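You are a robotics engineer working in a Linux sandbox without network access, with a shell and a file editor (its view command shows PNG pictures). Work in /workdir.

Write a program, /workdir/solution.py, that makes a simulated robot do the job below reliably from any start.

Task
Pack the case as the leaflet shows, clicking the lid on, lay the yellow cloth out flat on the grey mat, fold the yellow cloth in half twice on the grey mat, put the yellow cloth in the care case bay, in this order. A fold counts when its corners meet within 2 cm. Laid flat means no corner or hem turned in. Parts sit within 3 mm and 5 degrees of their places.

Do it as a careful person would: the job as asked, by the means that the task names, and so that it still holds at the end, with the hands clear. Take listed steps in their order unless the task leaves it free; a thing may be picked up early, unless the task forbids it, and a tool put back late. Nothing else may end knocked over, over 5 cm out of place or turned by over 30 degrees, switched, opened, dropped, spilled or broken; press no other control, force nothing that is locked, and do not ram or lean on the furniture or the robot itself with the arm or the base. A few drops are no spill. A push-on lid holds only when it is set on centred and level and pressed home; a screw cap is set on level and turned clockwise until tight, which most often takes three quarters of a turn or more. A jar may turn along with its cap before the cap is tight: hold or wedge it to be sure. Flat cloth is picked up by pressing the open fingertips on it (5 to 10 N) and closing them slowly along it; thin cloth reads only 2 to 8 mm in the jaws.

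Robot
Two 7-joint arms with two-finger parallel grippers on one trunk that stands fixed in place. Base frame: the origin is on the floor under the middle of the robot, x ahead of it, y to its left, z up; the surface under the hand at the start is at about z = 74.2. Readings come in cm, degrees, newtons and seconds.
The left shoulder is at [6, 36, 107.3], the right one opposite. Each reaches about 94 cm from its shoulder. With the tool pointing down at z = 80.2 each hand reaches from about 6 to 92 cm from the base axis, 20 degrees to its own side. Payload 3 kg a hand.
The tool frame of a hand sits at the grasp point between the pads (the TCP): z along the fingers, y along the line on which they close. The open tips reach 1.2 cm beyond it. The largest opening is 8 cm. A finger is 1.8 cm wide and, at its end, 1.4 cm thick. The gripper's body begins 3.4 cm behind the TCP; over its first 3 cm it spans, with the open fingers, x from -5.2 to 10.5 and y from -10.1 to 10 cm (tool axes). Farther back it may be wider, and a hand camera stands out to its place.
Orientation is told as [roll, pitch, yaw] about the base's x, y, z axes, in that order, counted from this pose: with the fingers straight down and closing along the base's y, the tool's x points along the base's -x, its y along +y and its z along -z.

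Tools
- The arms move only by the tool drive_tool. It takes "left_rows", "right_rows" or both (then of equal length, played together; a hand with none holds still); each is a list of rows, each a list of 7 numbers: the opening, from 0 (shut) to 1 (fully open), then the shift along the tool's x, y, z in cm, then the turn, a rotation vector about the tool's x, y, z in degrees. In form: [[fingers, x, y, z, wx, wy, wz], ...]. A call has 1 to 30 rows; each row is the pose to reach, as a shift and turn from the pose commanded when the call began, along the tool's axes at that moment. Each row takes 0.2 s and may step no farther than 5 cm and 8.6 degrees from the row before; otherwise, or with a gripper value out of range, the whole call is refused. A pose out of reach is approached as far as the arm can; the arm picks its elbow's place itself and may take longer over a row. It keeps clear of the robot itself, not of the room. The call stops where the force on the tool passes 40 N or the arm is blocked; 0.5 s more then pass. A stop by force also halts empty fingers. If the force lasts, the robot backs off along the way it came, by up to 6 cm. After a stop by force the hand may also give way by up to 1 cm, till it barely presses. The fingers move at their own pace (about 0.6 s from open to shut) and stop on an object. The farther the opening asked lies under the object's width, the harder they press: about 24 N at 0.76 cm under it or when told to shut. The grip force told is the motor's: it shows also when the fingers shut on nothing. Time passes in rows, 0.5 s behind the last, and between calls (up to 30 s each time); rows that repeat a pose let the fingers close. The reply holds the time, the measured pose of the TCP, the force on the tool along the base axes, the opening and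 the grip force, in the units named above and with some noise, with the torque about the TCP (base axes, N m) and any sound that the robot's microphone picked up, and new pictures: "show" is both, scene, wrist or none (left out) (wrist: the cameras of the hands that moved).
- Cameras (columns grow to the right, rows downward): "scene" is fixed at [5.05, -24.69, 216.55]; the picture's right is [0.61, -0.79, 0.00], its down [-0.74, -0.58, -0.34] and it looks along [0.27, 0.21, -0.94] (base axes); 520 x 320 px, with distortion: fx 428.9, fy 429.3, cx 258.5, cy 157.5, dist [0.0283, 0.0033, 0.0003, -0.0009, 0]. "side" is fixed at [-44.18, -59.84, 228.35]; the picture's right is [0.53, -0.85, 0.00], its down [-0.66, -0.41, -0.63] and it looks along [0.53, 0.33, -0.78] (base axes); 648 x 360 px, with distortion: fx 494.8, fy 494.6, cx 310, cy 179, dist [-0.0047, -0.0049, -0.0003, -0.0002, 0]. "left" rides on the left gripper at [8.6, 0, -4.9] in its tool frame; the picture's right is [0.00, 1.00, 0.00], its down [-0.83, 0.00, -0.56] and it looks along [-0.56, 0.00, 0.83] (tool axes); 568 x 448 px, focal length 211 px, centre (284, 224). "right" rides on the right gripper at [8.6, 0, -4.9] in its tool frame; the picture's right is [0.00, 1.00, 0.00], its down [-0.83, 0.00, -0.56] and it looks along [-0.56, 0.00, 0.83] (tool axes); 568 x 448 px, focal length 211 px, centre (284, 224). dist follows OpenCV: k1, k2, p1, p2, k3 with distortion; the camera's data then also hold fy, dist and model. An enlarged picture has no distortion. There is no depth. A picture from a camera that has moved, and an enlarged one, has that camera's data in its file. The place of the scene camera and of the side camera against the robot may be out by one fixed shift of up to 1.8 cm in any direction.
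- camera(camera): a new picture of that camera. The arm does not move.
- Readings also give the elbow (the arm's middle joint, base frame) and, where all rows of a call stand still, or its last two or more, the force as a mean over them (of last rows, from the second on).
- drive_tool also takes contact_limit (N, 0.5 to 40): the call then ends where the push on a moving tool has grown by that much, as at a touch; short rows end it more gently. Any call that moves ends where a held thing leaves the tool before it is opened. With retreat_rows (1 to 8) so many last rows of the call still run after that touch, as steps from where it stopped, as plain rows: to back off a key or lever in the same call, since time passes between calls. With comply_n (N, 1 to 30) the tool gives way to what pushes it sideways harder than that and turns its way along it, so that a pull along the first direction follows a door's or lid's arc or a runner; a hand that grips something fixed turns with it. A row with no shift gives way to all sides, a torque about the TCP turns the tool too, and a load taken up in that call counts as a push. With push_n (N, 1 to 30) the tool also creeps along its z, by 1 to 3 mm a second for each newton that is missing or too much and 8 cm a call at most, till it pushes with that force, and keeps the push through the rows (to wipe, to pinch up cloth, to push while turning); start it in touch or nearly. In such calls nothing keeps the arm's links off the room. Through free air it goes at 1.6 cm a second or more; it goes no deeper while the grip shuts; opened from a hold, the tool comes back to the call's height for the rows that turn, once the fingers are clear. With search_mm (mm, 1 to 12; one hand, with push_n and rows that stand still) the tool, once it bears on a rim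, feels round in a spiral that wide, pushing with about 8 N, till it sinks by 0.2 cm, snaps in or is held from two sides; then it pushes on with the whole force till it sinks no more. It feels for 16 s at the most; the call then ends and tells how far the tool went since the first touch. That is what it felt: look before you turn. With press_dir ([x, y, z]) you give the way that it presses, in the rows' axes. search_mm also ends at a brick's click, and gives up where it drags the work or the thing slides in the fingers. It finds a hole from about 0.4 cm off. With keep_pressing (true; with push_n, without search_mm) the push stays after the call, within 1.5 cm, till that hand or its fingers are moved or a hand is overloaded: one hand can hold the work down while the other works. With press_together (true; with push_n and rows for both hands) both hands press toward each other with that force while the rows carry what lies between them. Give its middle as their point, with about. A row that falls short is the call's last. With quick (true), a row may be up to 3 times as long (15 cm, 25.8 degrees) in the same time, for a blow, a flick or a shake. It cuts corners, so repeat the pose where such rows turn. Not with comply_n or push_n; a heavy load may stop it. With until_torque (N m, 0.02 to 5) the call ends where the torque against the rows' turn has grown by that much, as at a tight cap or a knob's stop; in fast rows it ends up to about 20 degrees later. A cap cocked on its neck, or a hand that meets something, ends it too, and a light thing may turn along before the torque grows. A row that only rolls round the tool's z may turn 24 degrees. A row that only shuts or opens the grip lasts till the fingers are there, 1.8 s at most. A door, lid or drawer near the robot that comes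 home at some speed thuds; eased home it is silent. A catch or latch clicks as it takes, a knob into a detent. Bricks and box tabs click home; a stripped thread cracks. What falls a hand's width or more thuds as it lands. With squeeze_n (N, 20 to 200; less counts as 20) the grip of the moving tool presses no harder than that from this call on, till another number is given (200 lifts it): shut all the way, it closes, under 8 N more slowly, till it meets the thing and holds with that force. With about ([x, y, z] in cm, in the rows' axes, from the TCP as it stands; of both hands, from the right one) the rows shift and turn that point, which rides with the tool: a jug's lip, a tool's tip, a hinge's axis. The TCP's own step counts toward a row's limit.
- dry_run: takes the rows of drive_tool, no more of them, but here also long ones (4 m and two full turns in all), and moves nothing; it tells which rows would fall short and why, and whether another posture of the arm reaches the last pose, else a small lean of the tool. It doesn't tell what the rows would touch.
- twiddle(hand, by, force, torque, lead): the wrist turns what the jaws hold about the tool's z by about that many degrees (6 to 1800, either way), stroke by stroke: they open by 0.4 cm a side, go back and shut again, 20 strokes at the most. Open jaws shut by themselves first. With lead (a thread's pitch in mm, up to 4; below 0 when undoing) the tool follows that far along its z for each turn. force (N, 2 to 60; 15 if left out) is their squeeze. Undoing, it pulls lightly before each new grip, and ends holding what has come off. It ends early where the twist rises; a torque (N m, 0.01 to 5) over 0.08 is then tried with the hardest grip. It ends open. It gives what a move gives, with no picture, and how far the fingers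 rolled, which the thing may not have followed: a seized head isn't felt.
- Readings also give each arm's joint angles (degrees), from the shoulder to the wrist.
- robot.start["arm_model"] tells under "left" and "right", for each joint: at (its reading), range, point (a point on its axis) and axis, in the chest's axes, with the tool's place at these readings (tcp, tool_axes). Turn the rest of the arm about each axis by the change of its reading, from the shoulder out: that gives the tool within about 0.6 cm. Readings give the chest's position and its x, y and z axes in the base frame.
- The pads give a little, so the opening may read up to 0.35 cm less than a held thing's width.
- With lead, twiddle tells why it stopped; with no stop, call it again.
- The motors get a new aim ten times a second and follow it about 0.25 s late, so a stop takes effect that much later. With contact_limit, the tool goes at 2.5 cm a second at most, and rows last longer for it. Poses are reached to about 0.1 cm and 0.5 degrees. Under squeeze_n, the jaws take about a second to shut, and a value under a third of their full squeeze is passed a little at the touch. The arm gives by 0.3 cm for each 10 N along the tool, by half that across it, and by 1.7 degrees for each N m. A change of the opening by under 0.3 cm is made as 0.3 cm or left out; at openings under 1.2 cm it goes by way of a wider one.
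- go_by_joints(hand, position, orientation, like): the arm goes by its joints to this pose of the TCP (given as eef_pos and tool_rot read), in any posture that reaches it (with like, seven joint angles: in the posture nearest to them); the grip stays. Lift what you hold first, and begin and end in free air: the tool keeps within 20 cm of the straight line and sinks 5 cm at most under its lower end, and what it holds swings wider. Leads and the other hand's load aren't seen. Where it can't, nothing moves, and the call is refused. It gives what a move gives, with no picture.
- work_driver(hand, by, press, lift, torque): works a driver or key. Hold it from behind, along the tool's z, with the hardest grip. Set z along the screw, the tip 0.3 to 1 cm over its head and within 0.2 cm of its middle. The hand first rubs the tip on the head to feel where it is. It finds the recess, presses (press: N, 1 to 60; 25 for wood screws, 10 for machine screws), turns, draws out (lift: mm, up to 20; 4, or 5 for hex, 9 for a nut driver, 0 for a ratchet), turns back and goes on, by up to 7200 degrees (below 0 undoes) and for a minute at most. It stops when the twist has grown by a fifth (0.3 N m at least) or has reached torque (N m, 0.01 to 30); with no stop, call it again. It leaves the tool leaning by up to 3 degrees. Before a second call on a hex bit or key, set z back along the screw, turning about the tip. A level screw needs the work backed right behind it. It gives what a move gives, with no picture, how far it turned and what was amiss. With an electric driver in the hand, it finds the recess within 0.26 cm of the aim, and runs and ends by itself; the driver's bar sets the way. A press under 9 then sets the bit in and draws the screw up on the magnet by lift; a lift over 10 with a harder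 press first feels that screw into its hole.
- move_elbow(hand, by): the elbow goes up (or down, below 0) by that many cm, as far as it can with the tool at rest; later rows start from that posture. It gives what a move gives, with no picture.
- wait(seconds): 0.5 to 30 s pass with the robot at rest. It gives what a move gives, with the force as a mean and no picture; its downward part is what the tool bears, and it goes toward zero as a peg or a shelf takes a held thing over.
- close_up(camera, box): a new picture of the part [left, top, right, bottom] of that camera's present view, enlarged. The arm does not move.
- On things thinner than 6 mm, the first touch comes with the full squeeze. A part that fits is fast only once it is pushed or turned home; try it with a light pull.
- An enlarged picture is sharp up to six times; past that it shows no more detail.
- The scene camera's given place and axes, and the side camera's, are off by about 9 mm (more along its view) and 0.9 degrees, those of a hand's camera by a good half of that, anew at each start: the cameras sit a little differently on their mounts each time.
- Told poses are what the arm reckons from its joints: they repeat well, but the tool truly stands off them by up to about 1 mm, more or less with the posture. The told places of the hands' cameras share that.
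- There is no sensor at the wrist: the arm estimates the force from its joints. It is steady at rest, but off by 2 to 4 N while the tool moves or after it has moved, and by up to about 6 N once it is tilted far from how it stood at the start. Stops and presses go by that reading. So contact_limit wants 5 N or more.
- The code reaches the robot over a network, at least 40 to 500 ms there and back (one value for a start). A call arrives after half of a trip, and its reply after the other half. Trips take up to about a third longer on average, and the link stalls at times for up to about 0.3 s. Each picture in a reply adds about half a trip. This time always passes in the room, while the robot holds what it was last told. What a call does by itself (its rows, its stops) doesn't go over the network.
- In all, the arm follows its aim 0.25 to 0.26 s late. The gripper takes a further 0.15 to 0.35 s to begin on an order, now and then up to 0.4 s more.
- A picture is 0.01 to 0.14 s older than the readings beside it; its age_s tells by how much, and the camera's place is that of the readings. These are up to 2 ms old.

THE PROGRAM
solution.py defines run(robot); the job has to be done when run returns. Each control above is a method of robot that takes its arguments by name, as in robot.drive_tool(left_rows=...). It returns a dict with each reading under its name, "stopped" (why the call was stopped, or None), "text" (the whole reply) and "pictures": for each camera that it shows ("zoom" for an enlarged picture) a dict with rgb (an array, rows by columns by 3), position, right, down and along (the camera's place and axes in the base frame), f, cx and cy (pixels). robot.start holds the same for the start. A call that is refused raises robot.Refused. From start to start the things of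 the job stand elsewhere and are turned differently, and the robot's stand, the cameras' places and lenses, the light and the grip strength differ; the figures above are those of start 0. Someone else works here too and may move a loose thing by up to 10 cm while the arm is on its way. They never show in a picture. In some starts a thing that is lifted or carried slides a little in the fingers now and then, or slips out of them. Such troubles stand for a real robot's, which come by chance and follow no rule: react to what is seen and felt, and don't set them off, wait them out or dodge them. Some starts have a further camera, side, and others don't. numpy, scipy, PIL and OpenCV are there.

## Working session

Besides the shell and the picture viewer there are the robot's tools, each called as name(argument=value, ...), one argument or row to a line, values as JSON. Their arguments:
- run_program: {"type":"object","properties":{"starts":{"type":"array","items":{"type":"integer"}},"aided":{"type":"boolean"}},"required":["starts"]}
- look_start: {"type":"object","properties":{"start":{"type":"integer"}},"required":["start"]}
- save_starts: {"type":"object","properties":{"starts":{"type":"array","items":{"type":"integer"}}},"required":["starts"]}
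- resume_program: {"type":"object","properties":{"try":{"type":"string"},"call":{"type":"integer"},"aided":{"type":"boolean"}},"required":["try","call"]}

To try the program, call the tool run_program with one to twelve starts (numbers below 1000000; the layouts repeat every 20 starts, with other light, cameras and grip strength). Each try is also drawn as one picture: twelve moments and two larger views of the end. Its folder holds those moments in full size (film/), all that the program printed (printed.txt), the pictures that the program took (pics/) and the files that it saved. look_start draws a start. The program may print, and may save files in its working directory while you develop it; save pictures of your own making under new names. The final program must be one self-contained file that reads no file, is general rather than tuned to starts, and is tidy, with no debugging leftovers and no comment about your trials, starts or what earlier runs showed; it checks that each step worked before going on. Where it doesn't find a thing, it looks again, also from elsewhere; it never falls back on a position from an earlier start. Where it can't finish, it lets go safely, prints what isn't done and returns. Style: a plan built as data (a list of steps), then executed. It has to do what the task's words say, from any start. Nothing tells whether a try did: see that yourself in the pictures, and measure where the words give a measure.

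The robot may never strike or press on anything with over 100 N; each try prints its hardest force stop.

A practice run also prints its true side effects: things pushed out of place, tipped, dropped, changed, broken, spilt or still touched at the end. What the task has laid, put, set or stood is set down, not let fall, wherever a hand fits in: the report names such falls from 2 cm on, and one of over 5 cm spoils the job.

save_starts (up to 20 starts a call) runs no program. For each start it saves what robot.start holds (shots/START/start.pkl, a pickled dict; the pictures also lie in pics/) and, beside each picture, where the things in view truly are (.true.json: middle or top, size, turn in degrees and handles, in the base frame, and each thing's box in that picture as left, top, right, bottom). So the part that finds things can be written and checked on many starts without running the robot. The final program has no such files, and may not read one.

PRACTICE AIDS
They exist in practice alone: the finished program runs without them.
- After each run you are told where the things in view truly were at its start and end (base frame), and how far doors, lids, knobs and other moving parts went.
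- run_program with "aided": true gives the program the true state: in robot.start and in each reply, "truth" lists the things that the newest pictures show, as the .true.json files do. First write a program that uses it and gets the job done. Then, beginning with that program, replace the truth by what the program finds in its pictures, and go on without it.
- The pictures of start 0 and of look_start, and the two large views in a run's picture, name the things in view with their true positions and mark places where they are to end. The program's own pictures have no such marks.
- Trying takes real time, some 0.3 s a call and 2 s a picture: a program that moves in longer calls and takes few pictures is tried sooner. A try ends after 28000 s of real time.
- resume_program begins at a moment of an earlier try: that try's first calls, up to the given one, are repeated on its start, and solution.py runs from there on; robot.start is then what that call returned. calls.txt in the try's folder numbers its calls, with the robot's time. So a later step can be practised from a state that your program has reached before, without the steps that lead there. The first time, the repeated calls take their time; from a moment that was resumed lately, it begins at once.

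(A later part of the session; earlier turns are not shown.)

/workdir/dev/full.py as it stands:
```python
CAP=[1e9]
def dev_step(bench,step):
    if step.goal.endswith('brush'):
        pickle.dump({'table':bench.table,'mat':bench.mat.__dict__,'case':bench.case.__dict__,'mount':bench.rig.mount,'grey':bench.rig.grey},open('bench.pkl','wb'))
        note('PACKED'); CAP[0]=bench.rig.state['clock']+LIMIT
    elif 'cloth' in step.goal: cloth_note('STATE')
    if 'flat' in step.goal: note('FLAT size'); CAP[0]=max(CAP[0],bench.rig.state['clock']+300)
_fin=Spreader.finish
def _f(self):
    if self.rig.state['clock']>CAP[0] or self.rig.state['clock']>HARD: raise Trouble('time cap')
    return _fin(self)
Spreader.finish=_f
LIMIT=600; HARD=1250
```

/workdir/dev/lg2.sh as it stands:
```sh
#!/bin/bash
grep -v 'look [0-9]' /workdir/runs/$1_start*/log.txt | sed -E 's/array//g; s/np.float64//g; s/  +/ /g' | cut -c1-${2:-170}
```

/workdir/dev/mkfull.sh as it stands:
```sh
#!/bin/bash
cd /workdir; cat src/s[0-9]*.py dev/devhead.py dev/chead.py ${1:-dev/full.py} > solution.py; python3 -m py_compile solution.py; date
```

resume_program(
  try="103_start62",
  call=234,
  aided=true,
)

```text
start 62: the program ran to its end; ended at 891 s after 149 calls; force stops 0; side effects: none; picture: runs/109_start62/film.png
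truly, at the start (base frame, cm): polish bottle middle [33.0, 26.7, 78.4], turned -7.0 degrees; wax tin middle [34.6, 38.3, 75.8], turned -123.0 degrees; rouge stick middle [49.3, 21.5, 77.0], turned -122.0 degrees; wax brush middle [46.2, 16.4, 77.8], turned -159.0 degrees; red lid middle [36.5, 18.3, 74.6], turned -36.0 degrees; yellow cloth middle [63.1, 24.0, 75.8], its own corners [[60.5, 36.4, 74.1], [61.2, 27.0, 74.1], [71.1, 18.2, 74.1], [72.2, 18.9, 74.1]], 23% lying open; grey mat top [51.0, -8.5, 74.2], turned -90.0 degrees; care case bay top [44.1, -41.0, 74.6], turned -90.0 degrees
truly, at the end (base frame, cm): polish bottle middle [58.1, -32.3, 78.9], turned -7.0 degrees; wax tin middle [58.1, -38.9, 76.4], turned 14.0 degrees; rouge stick middle [58.0, -45.0, 77.6], turned -123.0 degrees; wax brush middle [58.1, -49.9, 78.4], turned 166.0 degrees; red lid middle [58.1, -38.9, 77.9], turned -136.0 degrees; yellow cloth middle [44.0, -41.2, 74.9], its own corners [[51.1, -34.2, 74.9], [50.9, -34.1, 74.8], [50.7, -34.0, 74.7], [50.2, -34.1, 74.7]], 28% lying open; grey mat top [51.0, -8.5, 74.2], turned -90.0 degrees; care case bay top [44.1, -41.0, 74.6], turned -90.0 degrees; pine care case middle [48.0, -41.0, 75.7], turned -90.0 degrees
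```

```bash
cd /workdir; dev/lg2.sh 109
```

```text
 521.3 7 restored 103_start62 Frame(origin=([51.08, -8.46]), yaw=0.0)
 535.4 30 spread [[39.4,8.0,0.1],[38.6,-19.9,0.3],[66.9,-20.0,0.7],[62.1,2.7,0.1]] 0.92 2.3 {}
 535.4 30 hem [1.71 4.75 2.01 0.81] 0.9 0 0
 550.6 48 press ('l', ([41.72, 6.22, 0. , 0. ]), ([0.04, 0.02, 0.1 ]), (0.0)) ('r', ([ 40.55, -17.58, 0. , 0. ]), ([ 0. , -0.03, 0.14]), (2.6))
 562.9 68 spread [[33.1,7.5,0.1],[33.7,-22.1,0.3],[62.9,-21.5,0.1],[60.0,3.5,0.1]] 0.99 1.5 {}
 562.9 68 hem [0.58 2.24 1.83 0.47] 0.98 1 0
 577.6 86 press ('l', ([59.93, 2.4 , 0. , 0. ]), ([ 0.05, -0.06, 0.1 ]), (3.3)) ('r', ([ 60.62, -19.38, 0. , 0. ]), ([-0.02, -0.06, 0.13]), (3.0))
 589.6 103 spread [[35.4,7.9,0.1],[36.2,-21.5,0.3],[65.7,-21.5,0.1],[61.2,4.5,0.1]] 1.0 0.7 {}
 589.6 103 hem [0.57 2.33 2.34 0.6 ] 0.99 2 0
 589.6 103 tucks 1 -0.06 [2.85 0.01]
 589.6 103 tucks -1 -0.06 [0.13 0.33]
 589.6 103 comb 1
 589.6 103 tucks 1 -0.06 [2.85 0.01]
 604.8 121 press ('l', ([58.58, 6.09, 0. , 0. ]), ([-0. , 0.01, 0.08]), (3.4)) ('r', ([ 58.89, -18.98, 0. , 0. ]), ([ 0. , -0.09, 0.13]), (4.3))
 609.8 133 shoved [[44.3,9.6,0.1],[42.8,-19.9,0.3],[72.2,-21.6,-0.1],[69.6,4.2,-0.1]] 0.99 0.6 {}
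 631.5 158 press ('l', ([46.57, 7.88, 0. , 0. ]), ([ 0.04, -0. , 0.1 ]), (2.7)) ('r', ([ 44.69, -17.5 , 0. , 0. ]), ([ 0.06, -0.05, 0.13]), (2.6))
 643.7 178 spread [[36.2,7.2,0.1],[36.8,-22.5,0.3],[66.4,-22.1,0.1],[65.6,7.0,0.1]] 1.0 0.7 {}
 643.7 178 hem [0.68 0.83 0.81 0.6 ] 1.0 2 0
 643.7 178 tucks -1 -0.12 [0.18 0.23]
 648.2 184 curl [ 36.96 -22.62] 0.39 true 1 0.2
 651.3 188 curl [ 66.28 -21.71] -0.11 true 2 0.4
 660.8 197 curl [65.45 7.62] 0.66 true 3 0.6
 664.6 201 curl [36.13 7.25] 0.17 true 0 0.1
 664.6 201 flat? 860.6 [29.01 28.57 28.62 29.31] [0.4 0.39 1.52 0.25] [0.33 0.32 0.66 0.35] 15.77
 664.6 201 tucks 1 -0.12 [0.74 0.09]
 664.6 201 tucks -1 -0.12 [0.18 0.23]
 664.6 201 finish True
 664.6 201 FLAT [[36.2,7.2,0.1],[36.8,-22.5,0.3],[66.4,-22.1,0.1],[65.6,7.0,0.1]] 1.0 0.7 {}
 681.3 230 press ('l', ([37.85, -7.32, 1.2 , 0. ]), ([ 0. , -0.01, 0.1 ]), (2.2)) ('r', ([64.36, -7.58, 1.51, 0. ]), ([ 0.04, -0.04, 0.11]), (4.3))
 691.4 261 pinch [('left', 0.21), ('right', 0.21)]
 691.4 261 pinched [[36.4,5.2,0.1],[36.6,-20.1,0.3],[66.3,-20.0,0.1],[65.8,4.8,0.1]] 0.87 2.4 {}
 697.8 282 hung [[36.6,4.2,4.1],[36.4,4.1,4.2],[65.9,3.2,3.9],[65.1,3.8,4.8]] 0.07 18.8 {01:0.2,23:1.3}
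 697.8 282 [(0.21, ([ 1.4, 0.8, -0.9])), (0.21, ([-0.5, 0.8, -0.1]))]
 704.7 316 laid [[36.4,1.9,0.1],[36.5,1.7,0.1],[66.2,1.7,0.1],[65.7,1.6,0.2]] 0.48 2.8 {01:0.2,23:0.5}
 717.8 342 measure size [29.78 14.92] area 436.15 sides [29.45 14.1 29.2 14.27] flaw [0.23 0.32 0.41 0.24] bend [0.21 0.2 0.56 0.3 ] [[36.5, -12.2], [65.9, -12.6], [66.0,
 717.8 342 measure [[36.5,1.9,0.1],[36.5,1.7,0.1],[66.1,1.7,0.1],[65.7,1.6,0.2]] 0.51 0.9 {01:0.2,23:0.4}
 717.8 342 excess [0.38 0.22] 0.98
 728.0 352 untwist None [163.7, -93.3, -93.2, 100.6, -94.8, 97.7, -4.2]
 737.1 363 line 1.35 1.76
 737.1 363 bared 0.00 0.00 [[36.5,1.9,0.1],[36.5,1.7,0.1],[66.1,1.7,0.1],[65.7,1.6,0.2]] 0.51 0.9 {01:0.2,23:0.4}
 743.1 374 press ('l', ([ 51.3 , -0.41, -88.67, 0. ]), ([0.04, 0.03, 0.15]), (5.1))
 748.2 386 line 5.34 0.83
 748.2 386 bared 1.33 0.83 [[37.0,1.7,0.2],[36.5,1.7,0.1],[66.2,1.7,0.1],[65.7,0.8,0.2]] 0.51 1.2 {01:0.5,23:1.0}
 772.8 416 press ('l', ([ 51.25, 1.7 , -88.67, -28. ]), ([ 0.01, -0.22, 0.05]), (3.8)) ('r', ([ 51. , -12.52, 89.71, -13. ]), ([0. , 0.05, 0.06]), (4.4))
 784.3 466 pinch [('left', 0.42), ('right', 0.21)]
 784.3 466 pinched [[38.7,2.0,0.2],[38.8,2.0,0.1],[64.2,1.6,0.1],[64.2,0.3,0.2]] 0.44 3.2 {01:0.1,23:1.3}
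 791.5 498 hung [[31.9,5.8,5.0],[32.0,5.6,4.3],[32.1,5.8,4.2],[32.7,4.9,5.3]] 0.07 19.5 {01:0.7,02:0.8,12:0.2,03:1.2,13:1.4,23:1.5}
 796.5 527 laid [[42.7,5.3,0.3],[42.2,5.0,0.2],[42.4,5.1,0.1],[43.5,4.9,0.1]] 0.24 3.3 {01:0.6,02:0.4,12:0.2,03:0.9,13:1.3,23:1.1}
 802.1 556 toppled [[45.2,5.3,0.3],[44.8,5.1,0.2],[44.9,5.1,0.1],[45.9,4.9,0.1]] 0.25 3.3 {01:0.5,02:0.4,12:0.1,03:0.8,13:1.1,23:1.0}
 825.7 583 OPEN CORNER
 834.8 594 measure size [15.38 14.89] area 223.42 sides [14.22 14.56 14.57 14.17] flaw [0.24 0.69 0.53 0.38] bend [0.29 0.63 0.4 0.24] [[45.4, -9.1], [59.6, -8.7], [59.5,
 834.8 594 measure [[45.2,5.3,0.3],[44.8,5.1,0.2],[44.9,5.1,0.1],[45.9,4.9,0.1]] 0.26 1.9 {01:0.5,02:0.4,12:0.1,03:0.8,13:1.1,23:1.0}
 834.8 594 excess [0.68 0.19] 0.98
 838.5 598 follow case Frame(origin=([ 48.09, -40.88]), yaw=-0.4129420748540298) Frame(origin=([ 48.14, -40.94]), yaw=-0.4129420748540298)
 842.8 603 measure size [15.39 14.9 ] area 223.44 sides [14.24 14.54 14.39 14.29] flaw [0.24 0.65 0.64 0.29] bend [0.24 0.63 0.34 0.33] [[45.4, -9.1], [59.6, -8.7], [59.4
 842.8 603 measure [[45.2,5.3,0.3],[44.8,5.1,0.2],[44.9,5.1,0.1],[45.9,4.9,0.1]] 0.26 1.9 {01:0.5,02:0.4,12:0.1,03:0.8,13:1.1,23:1.0}
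 842.8 603 excess [0.69 0.2 ] 0.97
 852.7 620 press ('r', ([58.81, -1.45, 91.19, 0. ]), ([0.01, 0. , 0.15]), (3.2))
 859.8 648 pinch [('right', 0.45)]
 859.8 648 pinched [[44.2,5.6,0.2],[44.0,5.5,0.1],[44.2,5.4,0.1],[45.3,5.2,0.1]] 0.24 2.8 {01:0.2,02:0.2,12:0.2,03:1.2,13:1.3,23:1.1}
 867.0 683 towed [[71.3,-3.9,0.1],[70.9,-3.1,0.2],[70.7,-3.1,0.1],[70.0,-3.3,0.0]] 0.24 3.5 {01:0.9,02:1.0,12:0.2,03:1.4,13:0.9,23:0.7}
 872.6 712 towed [[53.7,-10.0,0.3],[53.3,-9.7,0.2],[53.2,-9.6,0.1],[52.7,-10.1,0.1]] 0.24 4.4 {01:0.5,02:0.7,12:0.2,03:1.0,13:0.7,23:0.7}
 878.3 741 towed [[51.0,-32.3,0.7],[50.8,-32.3,0.6],[50.6,-32.3,0.5],[50.1,-32.4,0.5]] 0.24 3.6 {01:0.2,02:0.4,12:0.2,03:0.9,13:0.7,23:0.5}
 882.3 758 toppled [[51.1,-34.1,0.7],[50.9,-34.1,0.6],[50.7,-34.0,0.5],[50.2,-34.1,0.5]] 0.27 3.3 {01:0.2,02:0.5,12:0.2,03:0.9,13:0.7,23:0.5}
 888.2 777 measure size [15.2 14.97] area 225.69 sides [14.51 14.46 14.49 14.55] flaw [0.26 0.09 0.24 0.11] bend [0.24 0.25 0.27 0.47] [[36.6, -48.7], [51.2, -48.6], [51.
 888.2 777 measure [[51.1,-34.2,0.7],[50.9,-34.1,0.6],[50.7,-34.0,0.5],[50.2,-34.1,0.5]] 0.28 2.0 {01:0.2,02:0.5,12:0.2,03:0.9,13:0.7,23:0.5}
 888.2 777 excess [0.5 0.27] 0.99
 888.2 777 in bay -12.03 3.26 -7.98 7.04
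 888.2 777 DONE
```

View /workdir/runs/109_start62/shots.png

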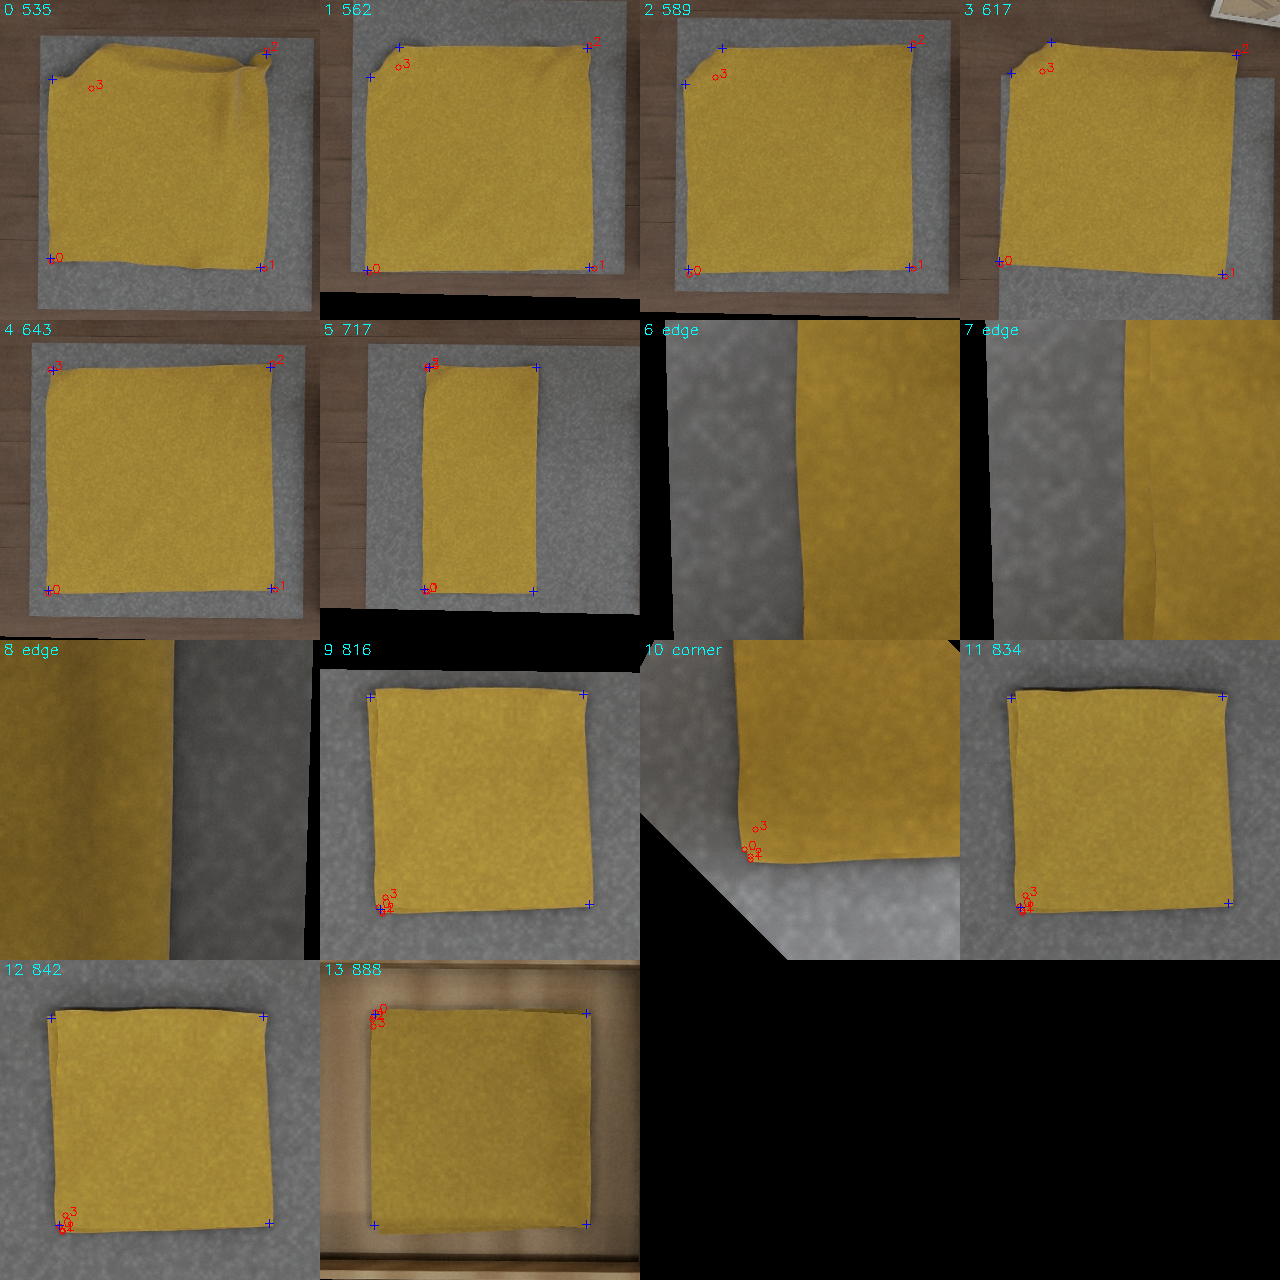

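```bash
cd /workdir && sed -i '/dev_packet(self)/d' src/s80_fold.py && sed -i '/dev_gathered(self/d' src/s60_cloth_hands.py && sed -i 's/LIMIT=600; HARD=1250/LIMIT=750; HARD=1250/' dev/full.py && dev/mkfull.sh && timeout 200 python3 dev/mock.py '[(46,-18),(61,2)]' x 2>&1 | tail -5
```

```text
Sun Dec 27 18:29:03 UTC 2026
Traceback (most recent call last):
  File "/workdir/dev/mock.py", line 39, in <module>
    V='l' in sys.argv[2]; h=sp.hems(dr.outline)[0]; print(sp.lay_again(h,h.way)); sp.put_down(); V=0
                                                          ~~~~~~~~~~~~^^^^^^^^^
TypeError: Spreader.lay_again() takes 2 positional arguments but 3 were given
```

```bash
cd /workdir && sed -n 25,70p dev/mock.py; python3 -m pyflakes solution.py 2>&1 | head
```

```text
    def pic(s,h,box):
        p,a=s.P[h]; z=568/(box[2]-box[0]); A=a@CAMERA_AXES
        d=dict(f=211*z,cx=(284-box[0])*z,cy=(224-box[1])*z,position=p+a@CAMERA_PLACE,right=A[:,0],down=A[:,1],along=A[:,2],rgb=np.full((448,568,3),120,np.uint8))
        uv=Picture(d).pixels(at(s.poly,74.35)); cv2.fillPoly(d['rgb'],[(uv*16).astype(np.int32)],(200,165,50),cv2.LINE_AA,4); return d
    def camera(s,camera): return {'pictures':{camera:s.pic(camera,[0,0,568,448])}}
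    def close_up(s,camera,box): return {'pictures':{'zoom':s.pic(camera,box)}}
def rect(c,a,b): return c+np.array([[-a,-b],[a,-b],[a,b],[-a,b]])/2
V=0
for M in eval(sys.argv[1]):
    r=R(M); b=Bench(r); b.table=74.; b.mat=Frame(r.M,0.); b.case=Frame(r.M+[-3,-32.5],0.); b.packed=list(PARTS); b.feet={p:b.seat(p) for p in PARTS}
    for h in HANDS: b.rig.mount[h]=np.full(6,1e-6)
    dr=Draper(b); sp=Spreader(dr); f=Folder(dr); dr.last_seen=r.M
    c=np.maximum(sp.middle,[0,-7.5]); r.poly=c+np.array([[-14,-13],[14,-13],[14,13],[10,12],[-14,3]])
    print(M,sp.finish(),[(round(h.flaw,1),h.way,round(h.askew),sp.can_take(h)) for h in sp.hems(dr.outline)])
    V='l' in sys.argv[2]; h=sp.hems(dr.outline)[0]; print(sp.lay_again(h,h.way)); sp.put_down(); V=0
    r.poly=rect(sp.middle,29.4,29.4); print(sp.finish())
    r.poly=np.r_[r.poly[:3],[r.poly[3]+[2.5,0],r.poly[3]-[0,2.5]]]; print(sp.finish()); h=sp.hems(dr.outline)[1]; V='f' in sys.argv[2]; print(sp.lay_again(h,-h.way)); V=0; sp.put_down()
    r.poly=rect(sp.middle,29.4,29.4); dr.survey(); r.poly=rect(r.M+[0,4],29.8,15); f.fold_once()
    _t=f.topple
    def top(way,*a):
        _t(way,*a); r.poly=rect(np.array([np.clip(M[0]+4,53,63)-4.5,M[1]+8.5]) if way[0]>.9 else b.case.world(-3.9,0.),15.2,15.1)
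    f.topple=top; V='2' in sys.argv[2]; f.fold_again(); V='s' in sys.argv[2]; f.stow(); V=0; b.let_go(); print('ok',r.t)
python3.13: No module named pyflakes
```

```bash
cd /workdir && sed -i 's/sp.lay_again(h,h.way)/sp.lay_again(h)/; s/sp.lay_again(h,-h.way)/sp.lay_again(h)/' dev/mock.py && timeout 300 python3 dev/mock.py '[(46,-18),(66,2)]' x 2>&1 | tail -12; grep -c comb log.txt; rm -f look*.pkl shots.png; sed -n '/def sight/,/return xy if/p;/def survey/,/raise Trouble("not found/p' solution.py | head -5
```

```text
(46, -18) False [(np.float64(0.3), -1, 90, True), (np.float64(1.0), 1, 0, True), (np.float64(1.7), 1, 109, np.False_), (np.float64(2.5), -1, 0, np.False_)]
True
True
False
True
ok 724.2999999999995
(66, 2) False [(np.float64(0.3), -1, 90, True), (np.float64(0.8), 1, 0, True), (np.float64(1.7), 1, 109, np.False_), (np.float64(2.6), -1, 0, np.False_)]
True
True
False
True
ok 714.7999999999996
    def survey(self, parts, near=None):
        """Finds these parts, standing or lying. It looks around `near` first, then from more sides until all are seen."""
        bench = self.bench
        views = [(hand, bench.mat.world(ahead, left), yaw) for hand, ahead, left, yaw in (
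            ("left", -4, 34, 0), ("left", -6, 30, -75), ("right", -6, -6, 40), ("right", -4, -28, 0),grep: log.txt: No such file or directory
```

run_program(
  starts=[107,109,110,113,114,115,116,119,100,108,118,104],
  aided=true,
)

```text
start 107: the program ran to its end; ended at 914 s after 434 calls; force stops 1, the hardest at 40 N; side effects: none; picture: runs/110_start107/film.png
truly, at the start (base frame, cm): polish bottle middle [48.7, 26.4, 78.4], turned -12.0 degrees; wax tin middle [39.9, 26.3, 75.8], turned -112.0 degrees; rouge stick middle [38.8, 17.7, 77.0], turned 88.0 degrees; wax brush middle [34.3, 15.6, 77.8], turned 32.0 degrees; red lid middle [45.8, 41.5, 74.6], turned -20.0 degrees; yellow cloth middle [63.3, 24.7, 76.2], its own corners [[57.9, 35.3, 74.1], [60.0, 25.8, 74.9], [75.4, 21.8, 74.1], [55.7, 17.5, 74.1]], 28% lying open; grey mat top [51.0, -8.5, 74.2], turned -90.0 degrees; care case bay top [44.1, -41.0, 74.6], turned -90.0 degrees; leaflet middle [81.8, -17.5, 87.3], turned -88.0 degrees
truly, at the end (base frame, cm): polish bottle middle [57.9, -32.4, 78.9], turned -12.0 degrees; wax tin middle [57.9, -39.0, 76.4], turned -93.0 degrees; rouge stick middle [57.9, -45.1, 77.6], turned 78.0 degrees; wax brush middle [57.9, -50.0, 78.4], turned 32.0 degrees; red lid middle [57.9, -39.0, 77.9], turned -20.0 degrees; yellow cloth middle [44.0, -41.3, 74.9], its own corners [[50.6, -34.2, 74.7], [50.3, -34.3, 74.9], [50.8, -34.0, 75.2], [50.2, -34.4, 74.7]], 26% lying open; grey mat top [51.0, -8.5, 74.2], turned -90.0 degrees; care case bay top [44.0, -41.0, 74.6], turned -90.0 degrees; pine care case middle [48.0, -41.0, 75.7], turned -90.0 degrees
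The job is done.

start 109: the program ran to its end; ended at 1194 s after 474 calls; force stops 0; side effects: none; picture: runs/110_start109/film.png
truly, at the start (base frame, cm): polish bottle middle [40.4, 23.8, 78.4], turned 100.0 degrees; wax tin middle [47.0, 28.5, 75.8], turned -73.0 degrees; rouge stick middle [34.4, 29.4, 77.0], turned -168.0 degrees; wax brush middle [43.3, 14.0, 77.8], turned 32.0 degrees; red lid middle [34.7, 15.5, 74.6], turned -28.0 degrees; yellow cloth middle [60.4, 25.2, 75.9], its own corners [[56.3, 37.2, 74.6], [55.5, 27.4, 74.9], [69.6, 20.4, 74.1], [68.9, 21.9, 74.1]], 23% lying open; grey mat top [51.0, -8.5, 74.2], turned -90.0 degrees; care case bay top [44.1, -41.0, 74.6], turned -90.0 degrees; leaflet middle [79.9, -34.2, 87.3], turned -104.0 degrees; pine care case middle [48.0, -41.0, 75.7], turned -90.0 degrees
truly, at the end (base frame, cm): polish bottle middle [57.9, -32.4, 78.9], turned 101.0 degrees; wax tin middle [58.0, -39.1, 76.4], turned 67.0 degrees; rouge stick middle [57.9, -45.1, 77.6], turned -168.0 degrees; wax brush middle [58.0, -50.0, 78.4], turned 33.0 degrees; red lid middle [58.0, -39.1, 77.9], turned -48.0 degrees; yellow cloth middle [44.4, -41.6, 74.9], its own corners [[51.2, -34.9, 74.7], [50.6, -34.6, 74.8], [51.9, -34.6, 74.7], [51.1, -35.1, 75.7]], 26% lying open; grey mat top [51.0, -8.5, 74.2], turned -90.0 degrees; care case bay top [44.1, -41.0, 74.6], turned -90.0 degrees; pine care case middle [48.0, -41.0, 75.7], turned -90.0 degrees
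The job is done.

start 110: the program ran to its end; ended at 1271 s after 632 calls; force stops 1, the hardest at 40 N; side effects: none; picture: runs/110_start110/film.png
truly, at the start (base frame, cm): polish bottle middle [42.9, 28.5, 78.4], turned -11.0 degrees; wax tin middle [41.8, 43.3, 75.8], turned 168.0 degrees; rouge stick middle [54.2, 26.8, 77.0], turned -6.0 degrees; wax brush middle [48.2, 45.6, 77.8], turned -148.0 degrees; red lid middle [52.9, 37.8, 74.6], turned 151.0 degrees; yellow cloth middle [62.8, 39.5, 76.1], its own corners [[58.3, 49.4, 74.1], [58.8, 41.5, 74.7], [74.4, 35.2, 74.1], [56.8, 31.3, 74.1]], 26% lying open; grey mat top [56.0, 1.5, 74.2], turned -90.0 degrees; care case bay top [49.1, -31.0, 74.6], turned -90.0 degrees; leaflet middle [88.6, -23.1, 87.3], turned -91.0 degrees; pine care case middle [53.0, -31.0, 75.7], turned -90.0 degrees
truly, at the end (base frame, cm): polish bottle middle [63.0, -22.4, 78.9], turned -11.0 degrees; wax tin middle [63.1, -29.0, 76.4], turned 168.0 degrees; rouge stick middle [63.0, -35.0, 77.6], turned -6.0 degrees; wax brush middle [63.0, -40.0, 78.4], turned -126.0 degrees; red lid middle [63.1, -29.0, 77.9], turned -119.0 degrees; yellow cloth middle [48.4, -31.6, 75.0], its own corners [[56.1, -24.9, 74.7], [55.2, -25.1, 74.9], [54.9, -25.1, 74.7], [54.6, -24.7, 74.7]], 26% lying open; grey mat top [56.0, 1.5, 74.2], turned -90.0 degrees; care case bay top [49.1, -31.0, 74.6], turned -90.0 degrees; pine care case middle [53.0, -31.0, 75.7], turned -90.0 degrees
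Could not fold the cloth in half: the corners of the cloth do not meet.
The job is done.

start 113: the program ran to its end; ended at 969 s after 551 calls; force stops 0; side effects: none; picture: runs/110_start113/film.png
truly, at the start (base frame, cm): polish bottle middle [32.5, 25.7, 78.4], turned 39.0 degrees; wax tin middle [42.6, 24.5, 75.8], turned -93.0 degrees; rouge stick middle [42.9, 16.0, 77.0], turned -110.0 degrees; wax brush middle [37.6, 39.8, 77.8], turned 138.0 degrees; red lid middle [32.1, 14.4, 74.6], turned -24.0 degrees; yellow cloth middle [58.2, 23.9, 75.8], its own corners [[57.1, 35.4, 74.1], [58.5, 25.4, 74.1], [68.5, 18.0, 74.1], [52.2, 15.5, 74.2]], 31% lying open; grey mat top [51.0, -8.5, 74.2], turned -90.0 degrees; care case bay top [44.1, -41.0, 74.6], turned -90.0 degrees; leaflet middle [82.8, -30.1, 87.3], turned -88.0 degrees; pine care case middle [48.0, -41.0, 75.7], turned -90.0 degrees
truly, at the end (base frame, cm): polish bottle middle [58.0, -32.3, 78.9], turned 39.0 degrees; wax tin middle [58.0, -39.0, 76.4], turned 27.0 degrees; rouge stick middle [57.9, -45.1, 77.6], turned -110.0 degrees; wax brush middle [57.9, -50.0, 78.4], turned 146.0 degrees; red lid middle [58.0, -39.0, 77.9], turned -39.0 degrees; yellow cloth middle [44.0, -41.3, 74.9], its own corners [[50.8, -34.0, 75.4], [50.5, -34.3, 74.7], [50.3, -34.4, 74.8], [50.7, -34.1, 75.2]], 26% lying open; grey mat top [51.0, -8.5, 74.2], turned -90.0 degrees; care case bay top [44.1, -41.0, 74.6], turned -90.0 degrees; pine care case middle [48.0, -41.0, 75.7], turned -90.0 degrees
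The job is done.

start 114: the program ran to its end; ended at 1313 s after 743 calls; force stops 1, the hardest at 40 N; side effects: none; picture: runs/110_start114/film.png
truly, at the start (base frame, cm): polish bottle middle [61.4, 19.0, 78.4], turned -78.0 degrees; wax tin middle [58.3, 42.4, 75.8], turned 151.0 degrees; rouge stick middle [41.6, 20.0, 77.0], turned 90.0 degrees; wax brush middle [42.4, 35.5, 77.8], turned -171.0 degrees; red lid middle [53.9, 25.4, 74.6], turned 148.0 degrees; yellow cloth middle [72.9, 28.5, 76.0], its own corners [[71.7, 40.2, 74.3], [69.9, 31.4, 74.7], [82.1, 23.0, 74.1], [63.7, 22.4, 74.1]], 28% lying open; grey mat top [61.0, -3.5, 74.2], turned -90.0 degrees; care case bay top [54.1, -36.0, 74.6], turned -90.0 degrees; pine care case middle [58.0, -36.0, 75.7], turned -90.0 degrees
truly, at the end (base frame, cm): polish bottle middle [68.0, -27.4, 78.9], turned -78.0 degrees; wax tin middle [68.1, -34.0, 76.4], turned 144.0 degrees; rouge stick middle [68.0, -40.0, 77.6], turned 90.0 degrees; wax brush middle [67.9, -45.0, 78.4], turned -168.0 degrees; red lid middle [68.1, -34.0, 77.9], turned -142.0 degrees; yellow cloth middle [54.4, -36.5, 74.9], its own corners [[61.3, -29.9, 74.7], [61.3, -29.7, 75.1], [61.3, -29.6, 74.8], [61.0, -29.6, 74.7]], 26% lying open; grey mat top [61.0, -3.5, 74.2], turned -90.0 degrees; care case bay top [54.1, -36.0, 74.6], turned -90.0 degrees; pine care case middle [58.0, -36.0, 75.7], turned -90.0 degrees
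The job is done.

start 115: the program ran to its end; ended at 1413 s after 721 calls; force stops 0; side effects: none; picture: runs/110_start115/film.png
truly, at the start (base frame, cm): polish bottle middle [44.4, 42.4, 78.4], turned 105.0 degrees; wax tin middle [43.0, 29.1, 75.8], turned 177.0 degrees; rouge stick middle [41.1, 18.1, 77.0], turned 36.0 degrees; wax brush middle [50.3, 13.7, 77.8], turned 9.0 degrees; red lid middle [61.5, 39.4, 74.6], turned 178.0 degrees; yellow cloth middle [67.2, 23.5, 75.8], its own corners [[61.9, 32.6, 74.1], [62.6, 23.8, 74.3], [77.3, 18.7, 74.1], [76.2, 19.6, 74.5]], 22% lying open; grey mat top [56.0, -8.5, 74.2], turned -90.0 degrees; care case bay top [49.1, -41.0, 74.6], turned -90.0 degrees; pine care case middle [53.0, -41.0, 75.7], turned -90.0 degrees
truly, at the end (base frame, cm): polish bottle middle [62.9, -32.3, 78.9], turned 105.0 degrees; wax tin middle [63.0, -38.9, 76.4], turned 138.0 degrees; rouge stick middle [63.0, -45.1, 77.6], turned 35.0 degrees; wax brush middle [63.0, -49.9, 78.4], turned 9.0 degrees; red lid middle [63.0, -38.9, 77.9], turned -172.0 degrees; yellow cloth middle [49.6, 9.0, 75.0], its own corners [[45.9, -4.9, 74.8], [46.9, 8.3, 74.3], [51.6, 26.4, 74.1], [57.3, 3.3, 76.0]], 34% lying open; grey mat top [56.0, -8.5, 74.2], turned -90.0 degrees; care case bay top [49.0, -41.0, 74.6], turned -90.0 degrees; pine care case middle [53.0, -41.0, 75.7], turned -90.0 degrees
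Could not fold the cloth in half again: the strip could not be pinched.
Could not lay the cloth out flat on the mat: time cap.
Could not lay the cloth out flat on the mat: time cap.
Could not lay the cloth out flat on the mat: time cap.
Could not lay the cloth out flat on the mat: time cap.
Could not lay the cloth out flat on the mat: time cap.
Could not lay the cloth out flat on the mat: time cap.
Not done: lay the cloth out flat on the mat; fold the cloth in half; fold the cloth in half again; put the cloth in the bay.

start 116: the program ran to its end; ended at 1104 s after 488 calls; force stops 0; side effects: none; picture: runs/110_start116/film.png
truly, at the start (base frame, cm): polish bottle middle [60.9, 44.8, 78.4], turned -168.0 degrees; wax tin middle [45.1, 44.0, 75.8], turned -49.0 degrees; rouge stick middle [43.5, 20.4, 77.0], turned 33.0 degrees; wax brush middle [61.2, 24.8, 77.8], turned 40.0 degrees; red lid middle [53.7, 29.8, 74.6], turned 140.0 degrees; yellow cloth middle [66.9, 32.5, 75.7], its own corners [[64.1, 42.8, 74.1], [64.6, 33.4, 74.3], [76.2, 25.8, 74.1], [63.0, 25.7, 74.1]], 23% lying open; grey mat top [61.0, -3.5, 74.2], turned -90.0 degrees; care case bay top [54.1, -36.0, 74.6], turned -90.0 degrees; pine care case middle [58.0, -36.0, 75.7], turned -90.0 degrees
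truly, at the end (base frame, cm): polish bottle middle [68.0, -27.4, 78.9], turned -168.0 degrees; wax tin middle [68.1, -34.0, 76.4], turned -51.0 degrees; rouge stick middle [68.0, -40.0, 77.6], turned 124.0 degrees; wax brush middle [68.0, -45.0, 78.4], turned 30.0 degrees; red lid middle [68.1, -34.0, 77.9], turned 180.0 degrees; yellow cloth middle [54.4, -36.4, 74.9], its own corners [[61.2, -30.1, 74.7], [61.2, -29.4, 74.7], [61.6, -29.5, 74.7], [60.5, -29.5, 74.9]], 26% lying open; grey mat top [61.0, -3.5, 74.2], turned -90.0 degrees; care case bay top [54.1, -36.0, 74.6], turned -90.0 degrees; pine care case middle [58.0, -36.0, 75.7], turned -90.0 degrees
The job is done.

start 119: the program ran to its end; ended at 1323 s after 734 calls; force stops 1, the hardest at 40 N; side effects: none; picture: runs/110_start119/film.png
truly, at the start (base frame, cm): polish bottle middle [46.7, 18.2, 78.4], turned 173.0 degrees; wax tin middle [38.9, 19.9, 75.8], turned 81.0 degrees; rouge stick middle [52.1, 15.1, 77.0], turned 54.0 degrees; wax brush middle [59.6, 14.4, 77.8], turned -5.0 degrees; red lid middle [45.8, 41.3, 74.6], turned -98.0 degrees; yellow cloth middle [62.0, 30.1, 76.3], its own corners [[58.6, 40.9, 74.1], [57.5, 32.2, 75.6], [70.5, 25.3, 74.1], [60.8, 24.8, 77.7]], 19% lying open; grey mat top [56.0, -8.5, 74.2], turned -90.0 degrees; care case bay top [49.1, -41.0, 74.6], turned -90.0 degrees; pine care case middle [53.0, -41.0, 75.7], turned -90.0 degrees; leaflet middle [86.6, -29.5, 87.3], turned -100.0 degrees
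truly, at the end (base frame, cm): polish bottle middle [63.0, -32.3, 78.9], turned 173.0 degrees; wax tin middle [63.1, -39.0, 76.4], turned 92.0 degrees; rouge stick middle [63.0, -45.1, 77.6], turned 55.0 degrees; wax brush middle [63.0, -49.9, 78.4], turned -5.0 degrees; red lid middle [63.1, -39.0, 77.9], turned -98.0 degrees; yellow cloth middle [51.6, 14.1, 75.0], its own corners [[52.5, 0.8, 74.3], [58.9, 5.2, 74.5], [47.6, 27.2, 74.1], [53.3, 15.0, 74.1]], 37% lying open; grey mat top [56.0, -8.5, 74.2], turned -90.0 degrees; care case bay top [49.1, -41.0, 74.6], turned -90.0 degrees; pine care case middle [53.0, -41.0, 75.7], turned -90.0 degrees
Could not fold the cloth in half again: the strip could not be pinched.
Could not lay the cloth out flat on the mat: time cap.
Could not lay the cloth out flat on the mat: time cap.
Could not lay the cloth out flat on the mat: time cap.
Could not lay the cloth out flat on the mat: time cap.
Could not lay the cloth out flat on the mat: time cap.
Could not lay the cloth out flat on the mat: time cap.
Not done: lay the cloth out flat on the mat; fold the cloth in half; fold the cloth in half again; put the cloth in the bay.

start 100: the program ran to its end; ended at 896 s after 371 calls; force stops 0; side effects: none; picture: runs/110_start100/film.png
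truly, at the start (base frame, cm): polish bottle middle [37.8, 37.2, 78.4], turned -80.0 degrees; wax tin middle [45.0, 41.0, 75.8], turned 169.0 degrees; rouge stick middle [46.4, 23.4, 77.0], turned -100.0 degrees; wax brush middle [54.3, 19.6, 77.8], turned 28.0 degrees; red lid middle [35.2, 18.0, 74.6], turned -127.0 degrees; yellow cloth middle [58.6, 31.5, 75.8], its own corners [[55.6, 42.3, 74.1], [55.5, 33.3, 74.1], [69.1, 23.7, 74.1], [48.5, 27.5, 74.1]], 30% lying open; grey mat top [51.0, -3.5, 74.2], turned -90.0 degrees; care case bay top [44.1, -36.0, 74.6], turned -90.0 degrees; leaflet middle [79.4, -29.0, 87.3], turned -107.0 degrees; pine care case middle [48.0, -36.0, 75.7], turned -90.0 degrees
truly, at the end (base frame, cm): polish bottle middle [58.0, -27.3, 78.9], turned -78.0 degrees; wax tin middle [58.1, -34.0, 76.4], turned -41.0 degrees; rouge stick middle [58.0, -40.1, 77.6], turned -100.0 degrees; wax brush middle [58.0, -45.0, 78.4], turned 69.0 degrees; red lid middle [58.1, -34.0, 77.9], turned -126.0 degrees; yellow cloth middle [44.2, -36.6, 74.9], its own corners [[51.6, -29.7, 75.0], [50.6, -30.1, 75.9], [51.3, -30.3, 74.7], [50.9, -29.9, 74.8]], 26% lying open; grey mat top [51.0, -3.5, 74.2], turned -90.0 degrees; care case bay top [44.1, -36.0, 74.6], turned -90.0 degrees; pine care case middle [48.0, -36.0, 75.7], turned -90.0 degrees
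The job is done.

start 108: the program ran to its end; ended at 1112 s after 525 calls; force stops 1, the hardest at 40 N; side effects: none; picture: runs/110_start108/film.png
truly, at the start (base frame, cm): polish bottle middle [39.2, 32.9, 78.4], turned -4.0 degrees; wax tin middle [33.6, 7.4, 75.8], turned 56.0 degrees; rouge stick middle [29.1, 17.1, 77.0], turned -134.0 degrees; wax brush middle [47.7, 32.6, 77.8], turned -133.0 degrees; red lid middle [42.6, 18.6, 74.6], turned -93.0 degrees; yellow cloth middle [57.7, 19.0, 76.3], its own corners [[51.4, 28.2, 74.1], [56.8, 20.8, 74.3], [68.1, 16.8, 74.1], [57.9, 16.8, 81.8]], 21% lying open; grey mat top [46.0, -13.5, 74.2], turned -90.0 degrees; care case bay top [39.1, -46.0, 74.6], turned -90.0 degrees; leaflet middle [77.4, -39.4, 87.3], turned -101.0 degrees
truly, at the end (base frame, cm): polish bottle middle [53.0, -37.5, 78.9], turned -3.0 degrees; wax tin middle [53.1, -44.0, 76.4], turned 56.0 degrees; rouge stick middle [53.0, -50.1, 77.6], turned -133.0 degrees; wax brush middle [53.0, -55.0, 78.4], turned -132.0 degrees; red lid middle [53.1, -44.0, 77.9], turned -93.0 degrees; yellow cloth middle [43.4, -11.6, 74.5], its own corners [[58.3, -26.0, 74.7], [32.0, -23.7, 74.3], [30.3, 0.4, 74.3], [55.5, 2.8, 75.0]], 88% lying open; grey mat top [46.0, -13.5, 74.2], turned -90.0 degrees; care case bay top [39.1, -46.0, 74.6], turned -90.0 degrees; pine care case middle [43.0, -46.0, 75.7], turned -90.0 degrees
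Could not lay the cloth out flat on the mat: time cap.
Could not lay the cloth out flat on the mat: time cap.
Could not lay the cloth out flat on the mat: time cap.
Could not lay the cloth out flat on the mat: time cap.
Could not lay the cloth out flat on the mat: time cap.
Could not lay the cloth out flat on the mat: time cap.
Could not lay the cloth out flat on the mat: time cap.
Not done: lay the cloth out flat on the mat; fold the cloth in half; fold the cloth in half again; put the cloth in the bay.

start 118: the program ran to its end; ended at 1377 s after 896 calls; force stops 0; side effects: none; picture: runs/110_start118/film.png
truly, at the start (base frame, cm): polish bottle middle [55.7, 20.2, 78.4], turned 29.0 degrees; wax tin middle [51.8, 30.8, 75.8], turned 109.0 degrees; rouge stick middle [69.6, 19.0, 77.0], turned 81.0 degrees; wax brush middle [61.9, 39.5, 77.8], turned -44.0 degrees; red lid middle [47.8, 21.3, 74.6], turned -117.0 degrees; yellow cloth middle [72.7, 28.9, 76.0], its own corners [[70.0, 39.7, 74.1], [68.3, 30.1, 74.1], [84.3, 23.8, 74.1], [66.4, 21.4, 74.1]], 28% lying open; grey mat top [66.0, -3.5, 74.2], turned -90.0 degrees; care case bay top [59.1, -36.0, 74.6], turned -90.0 degrees; pine care case middle [63.0, -36.0, 75.7], turned -90.0 degrees; leaflet middle [100.5, -25.2, 87.3], turned -91.0 degrees
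truly, at the end (base frame, cm): polish bottle middle [73.0, -27.4, 78.9], turned 29.0 degrees; wax tin middle [73.0, -34.0, 76.4], turned 159.0 degrees; rouge stick middle [72.9, -40.0, 77.6], turned 124.0 degrees; wax brush middle [73.0, -45.0, 78.4], turned -43.0 degrees; red lid middle [73.0, -34.0, 77.9], turned -106.0 degrees; yellow cloth middle [66.1, -2.4, 74.3], its own corners [[51.2, -17.2, 74.3], [51.5, 12.5, 74.3], [81.3, 12.2, 74.3], [80.6, -17.0, 74.3]], 100% lying open; grey mat top [66.0, -3.5, 74.2], turned -90.0 degrees; care case bay top [59.1, -36.0, 74.6], turned -90.0 degrees; pine care case middle [63.0, -36.0, 75.7], turned -90.0 degrees
Could not fold the cloth in half: the cloth could not be pinched.
Could not fold the cloth in half: the cloth could not be pinched.
Could not fold the cloth in half: the cloth could not be pinched.
Could not fold the cloth in half: the cloth could not be pinched.
Could not fold the cloth in half: the cloth could not be pinched.
Could not lay the cloth out flat on the mat: time cap.
Could not lay the cloth out flat on the mat: time cap.
Not done: lay the cloth out flat on the mat; fold the cloth in half; fold the cloth in half again; put the cloth in the bay.

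start 104: the program ran to its end; ended at 1238 s after 581 calls; force stops 1, the hardest at 40 N; side effects: none; picture: runs/110_start104/film.png
truly, at the start (base frame, cm): polish bottle middle [34.4, 31.3, 78.4], turned 97.0 degrees; wax tin middle [31.8, 9.9, 75.8], turned 87.0 degrees; rouge stick middle [53.9, 8.3, 77.0], turned 69.0 degrees; wax brush middle [47.4, 15.8, 77.8], turned -155.0 degrees; red lid middle [39.7, 13.4, 74.6], turned 93.0 degrees; yellow cloth middle [60.4, 19.4, 76.1], its own corners [[56.4, 30.2, 74.1], [56.2, 20.6, 74.6], [70.2, 15.6, 74.1], [53.8, 10.5, 74.1]], 25% lying open; grey mat top [51.0, -13.5, 74.2], turned -90.0 degrees; care case bay top [44.1, -46.0, 74.6], turned -90.0 degrees; pine care case middle [48.0, -46.0, 75.7], turned -90.0 degrees
truly, at the end (base frame, cm): polish bottle middle [58.0, -37.4, 78.9], turned 100.0 degrees; wax tin middle [58.1, -44.0, 76.4], turned 79.0 degrees; rouge stick middle [58.0, -50.1, 77.6], turned 30.0 degrees; wax brush middle [58.0, -54.9, 78.4], turned -155.0 degrees; red lid middle [58.1, -44.0, 77.9], turned 74.0 degrees; yellow cloth middle [44.3, -46.6, 74.9], its own corners [[51.1, -40.2, 74.7], [51.0, -40.1, 75.6], [51.4, -39.6, 75.4], [50.9, -39.6, 75.2]], 26% lying open; grey mat top [51.0, -13.5, 74.2], turned -90.0 degrees; care case bay top [44.1, -46.0, 74.6], turned -90.0 degrees; pine care case middle [48.0, -46.0, 75.7], turned -90.0 degrees
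The job is done.
```

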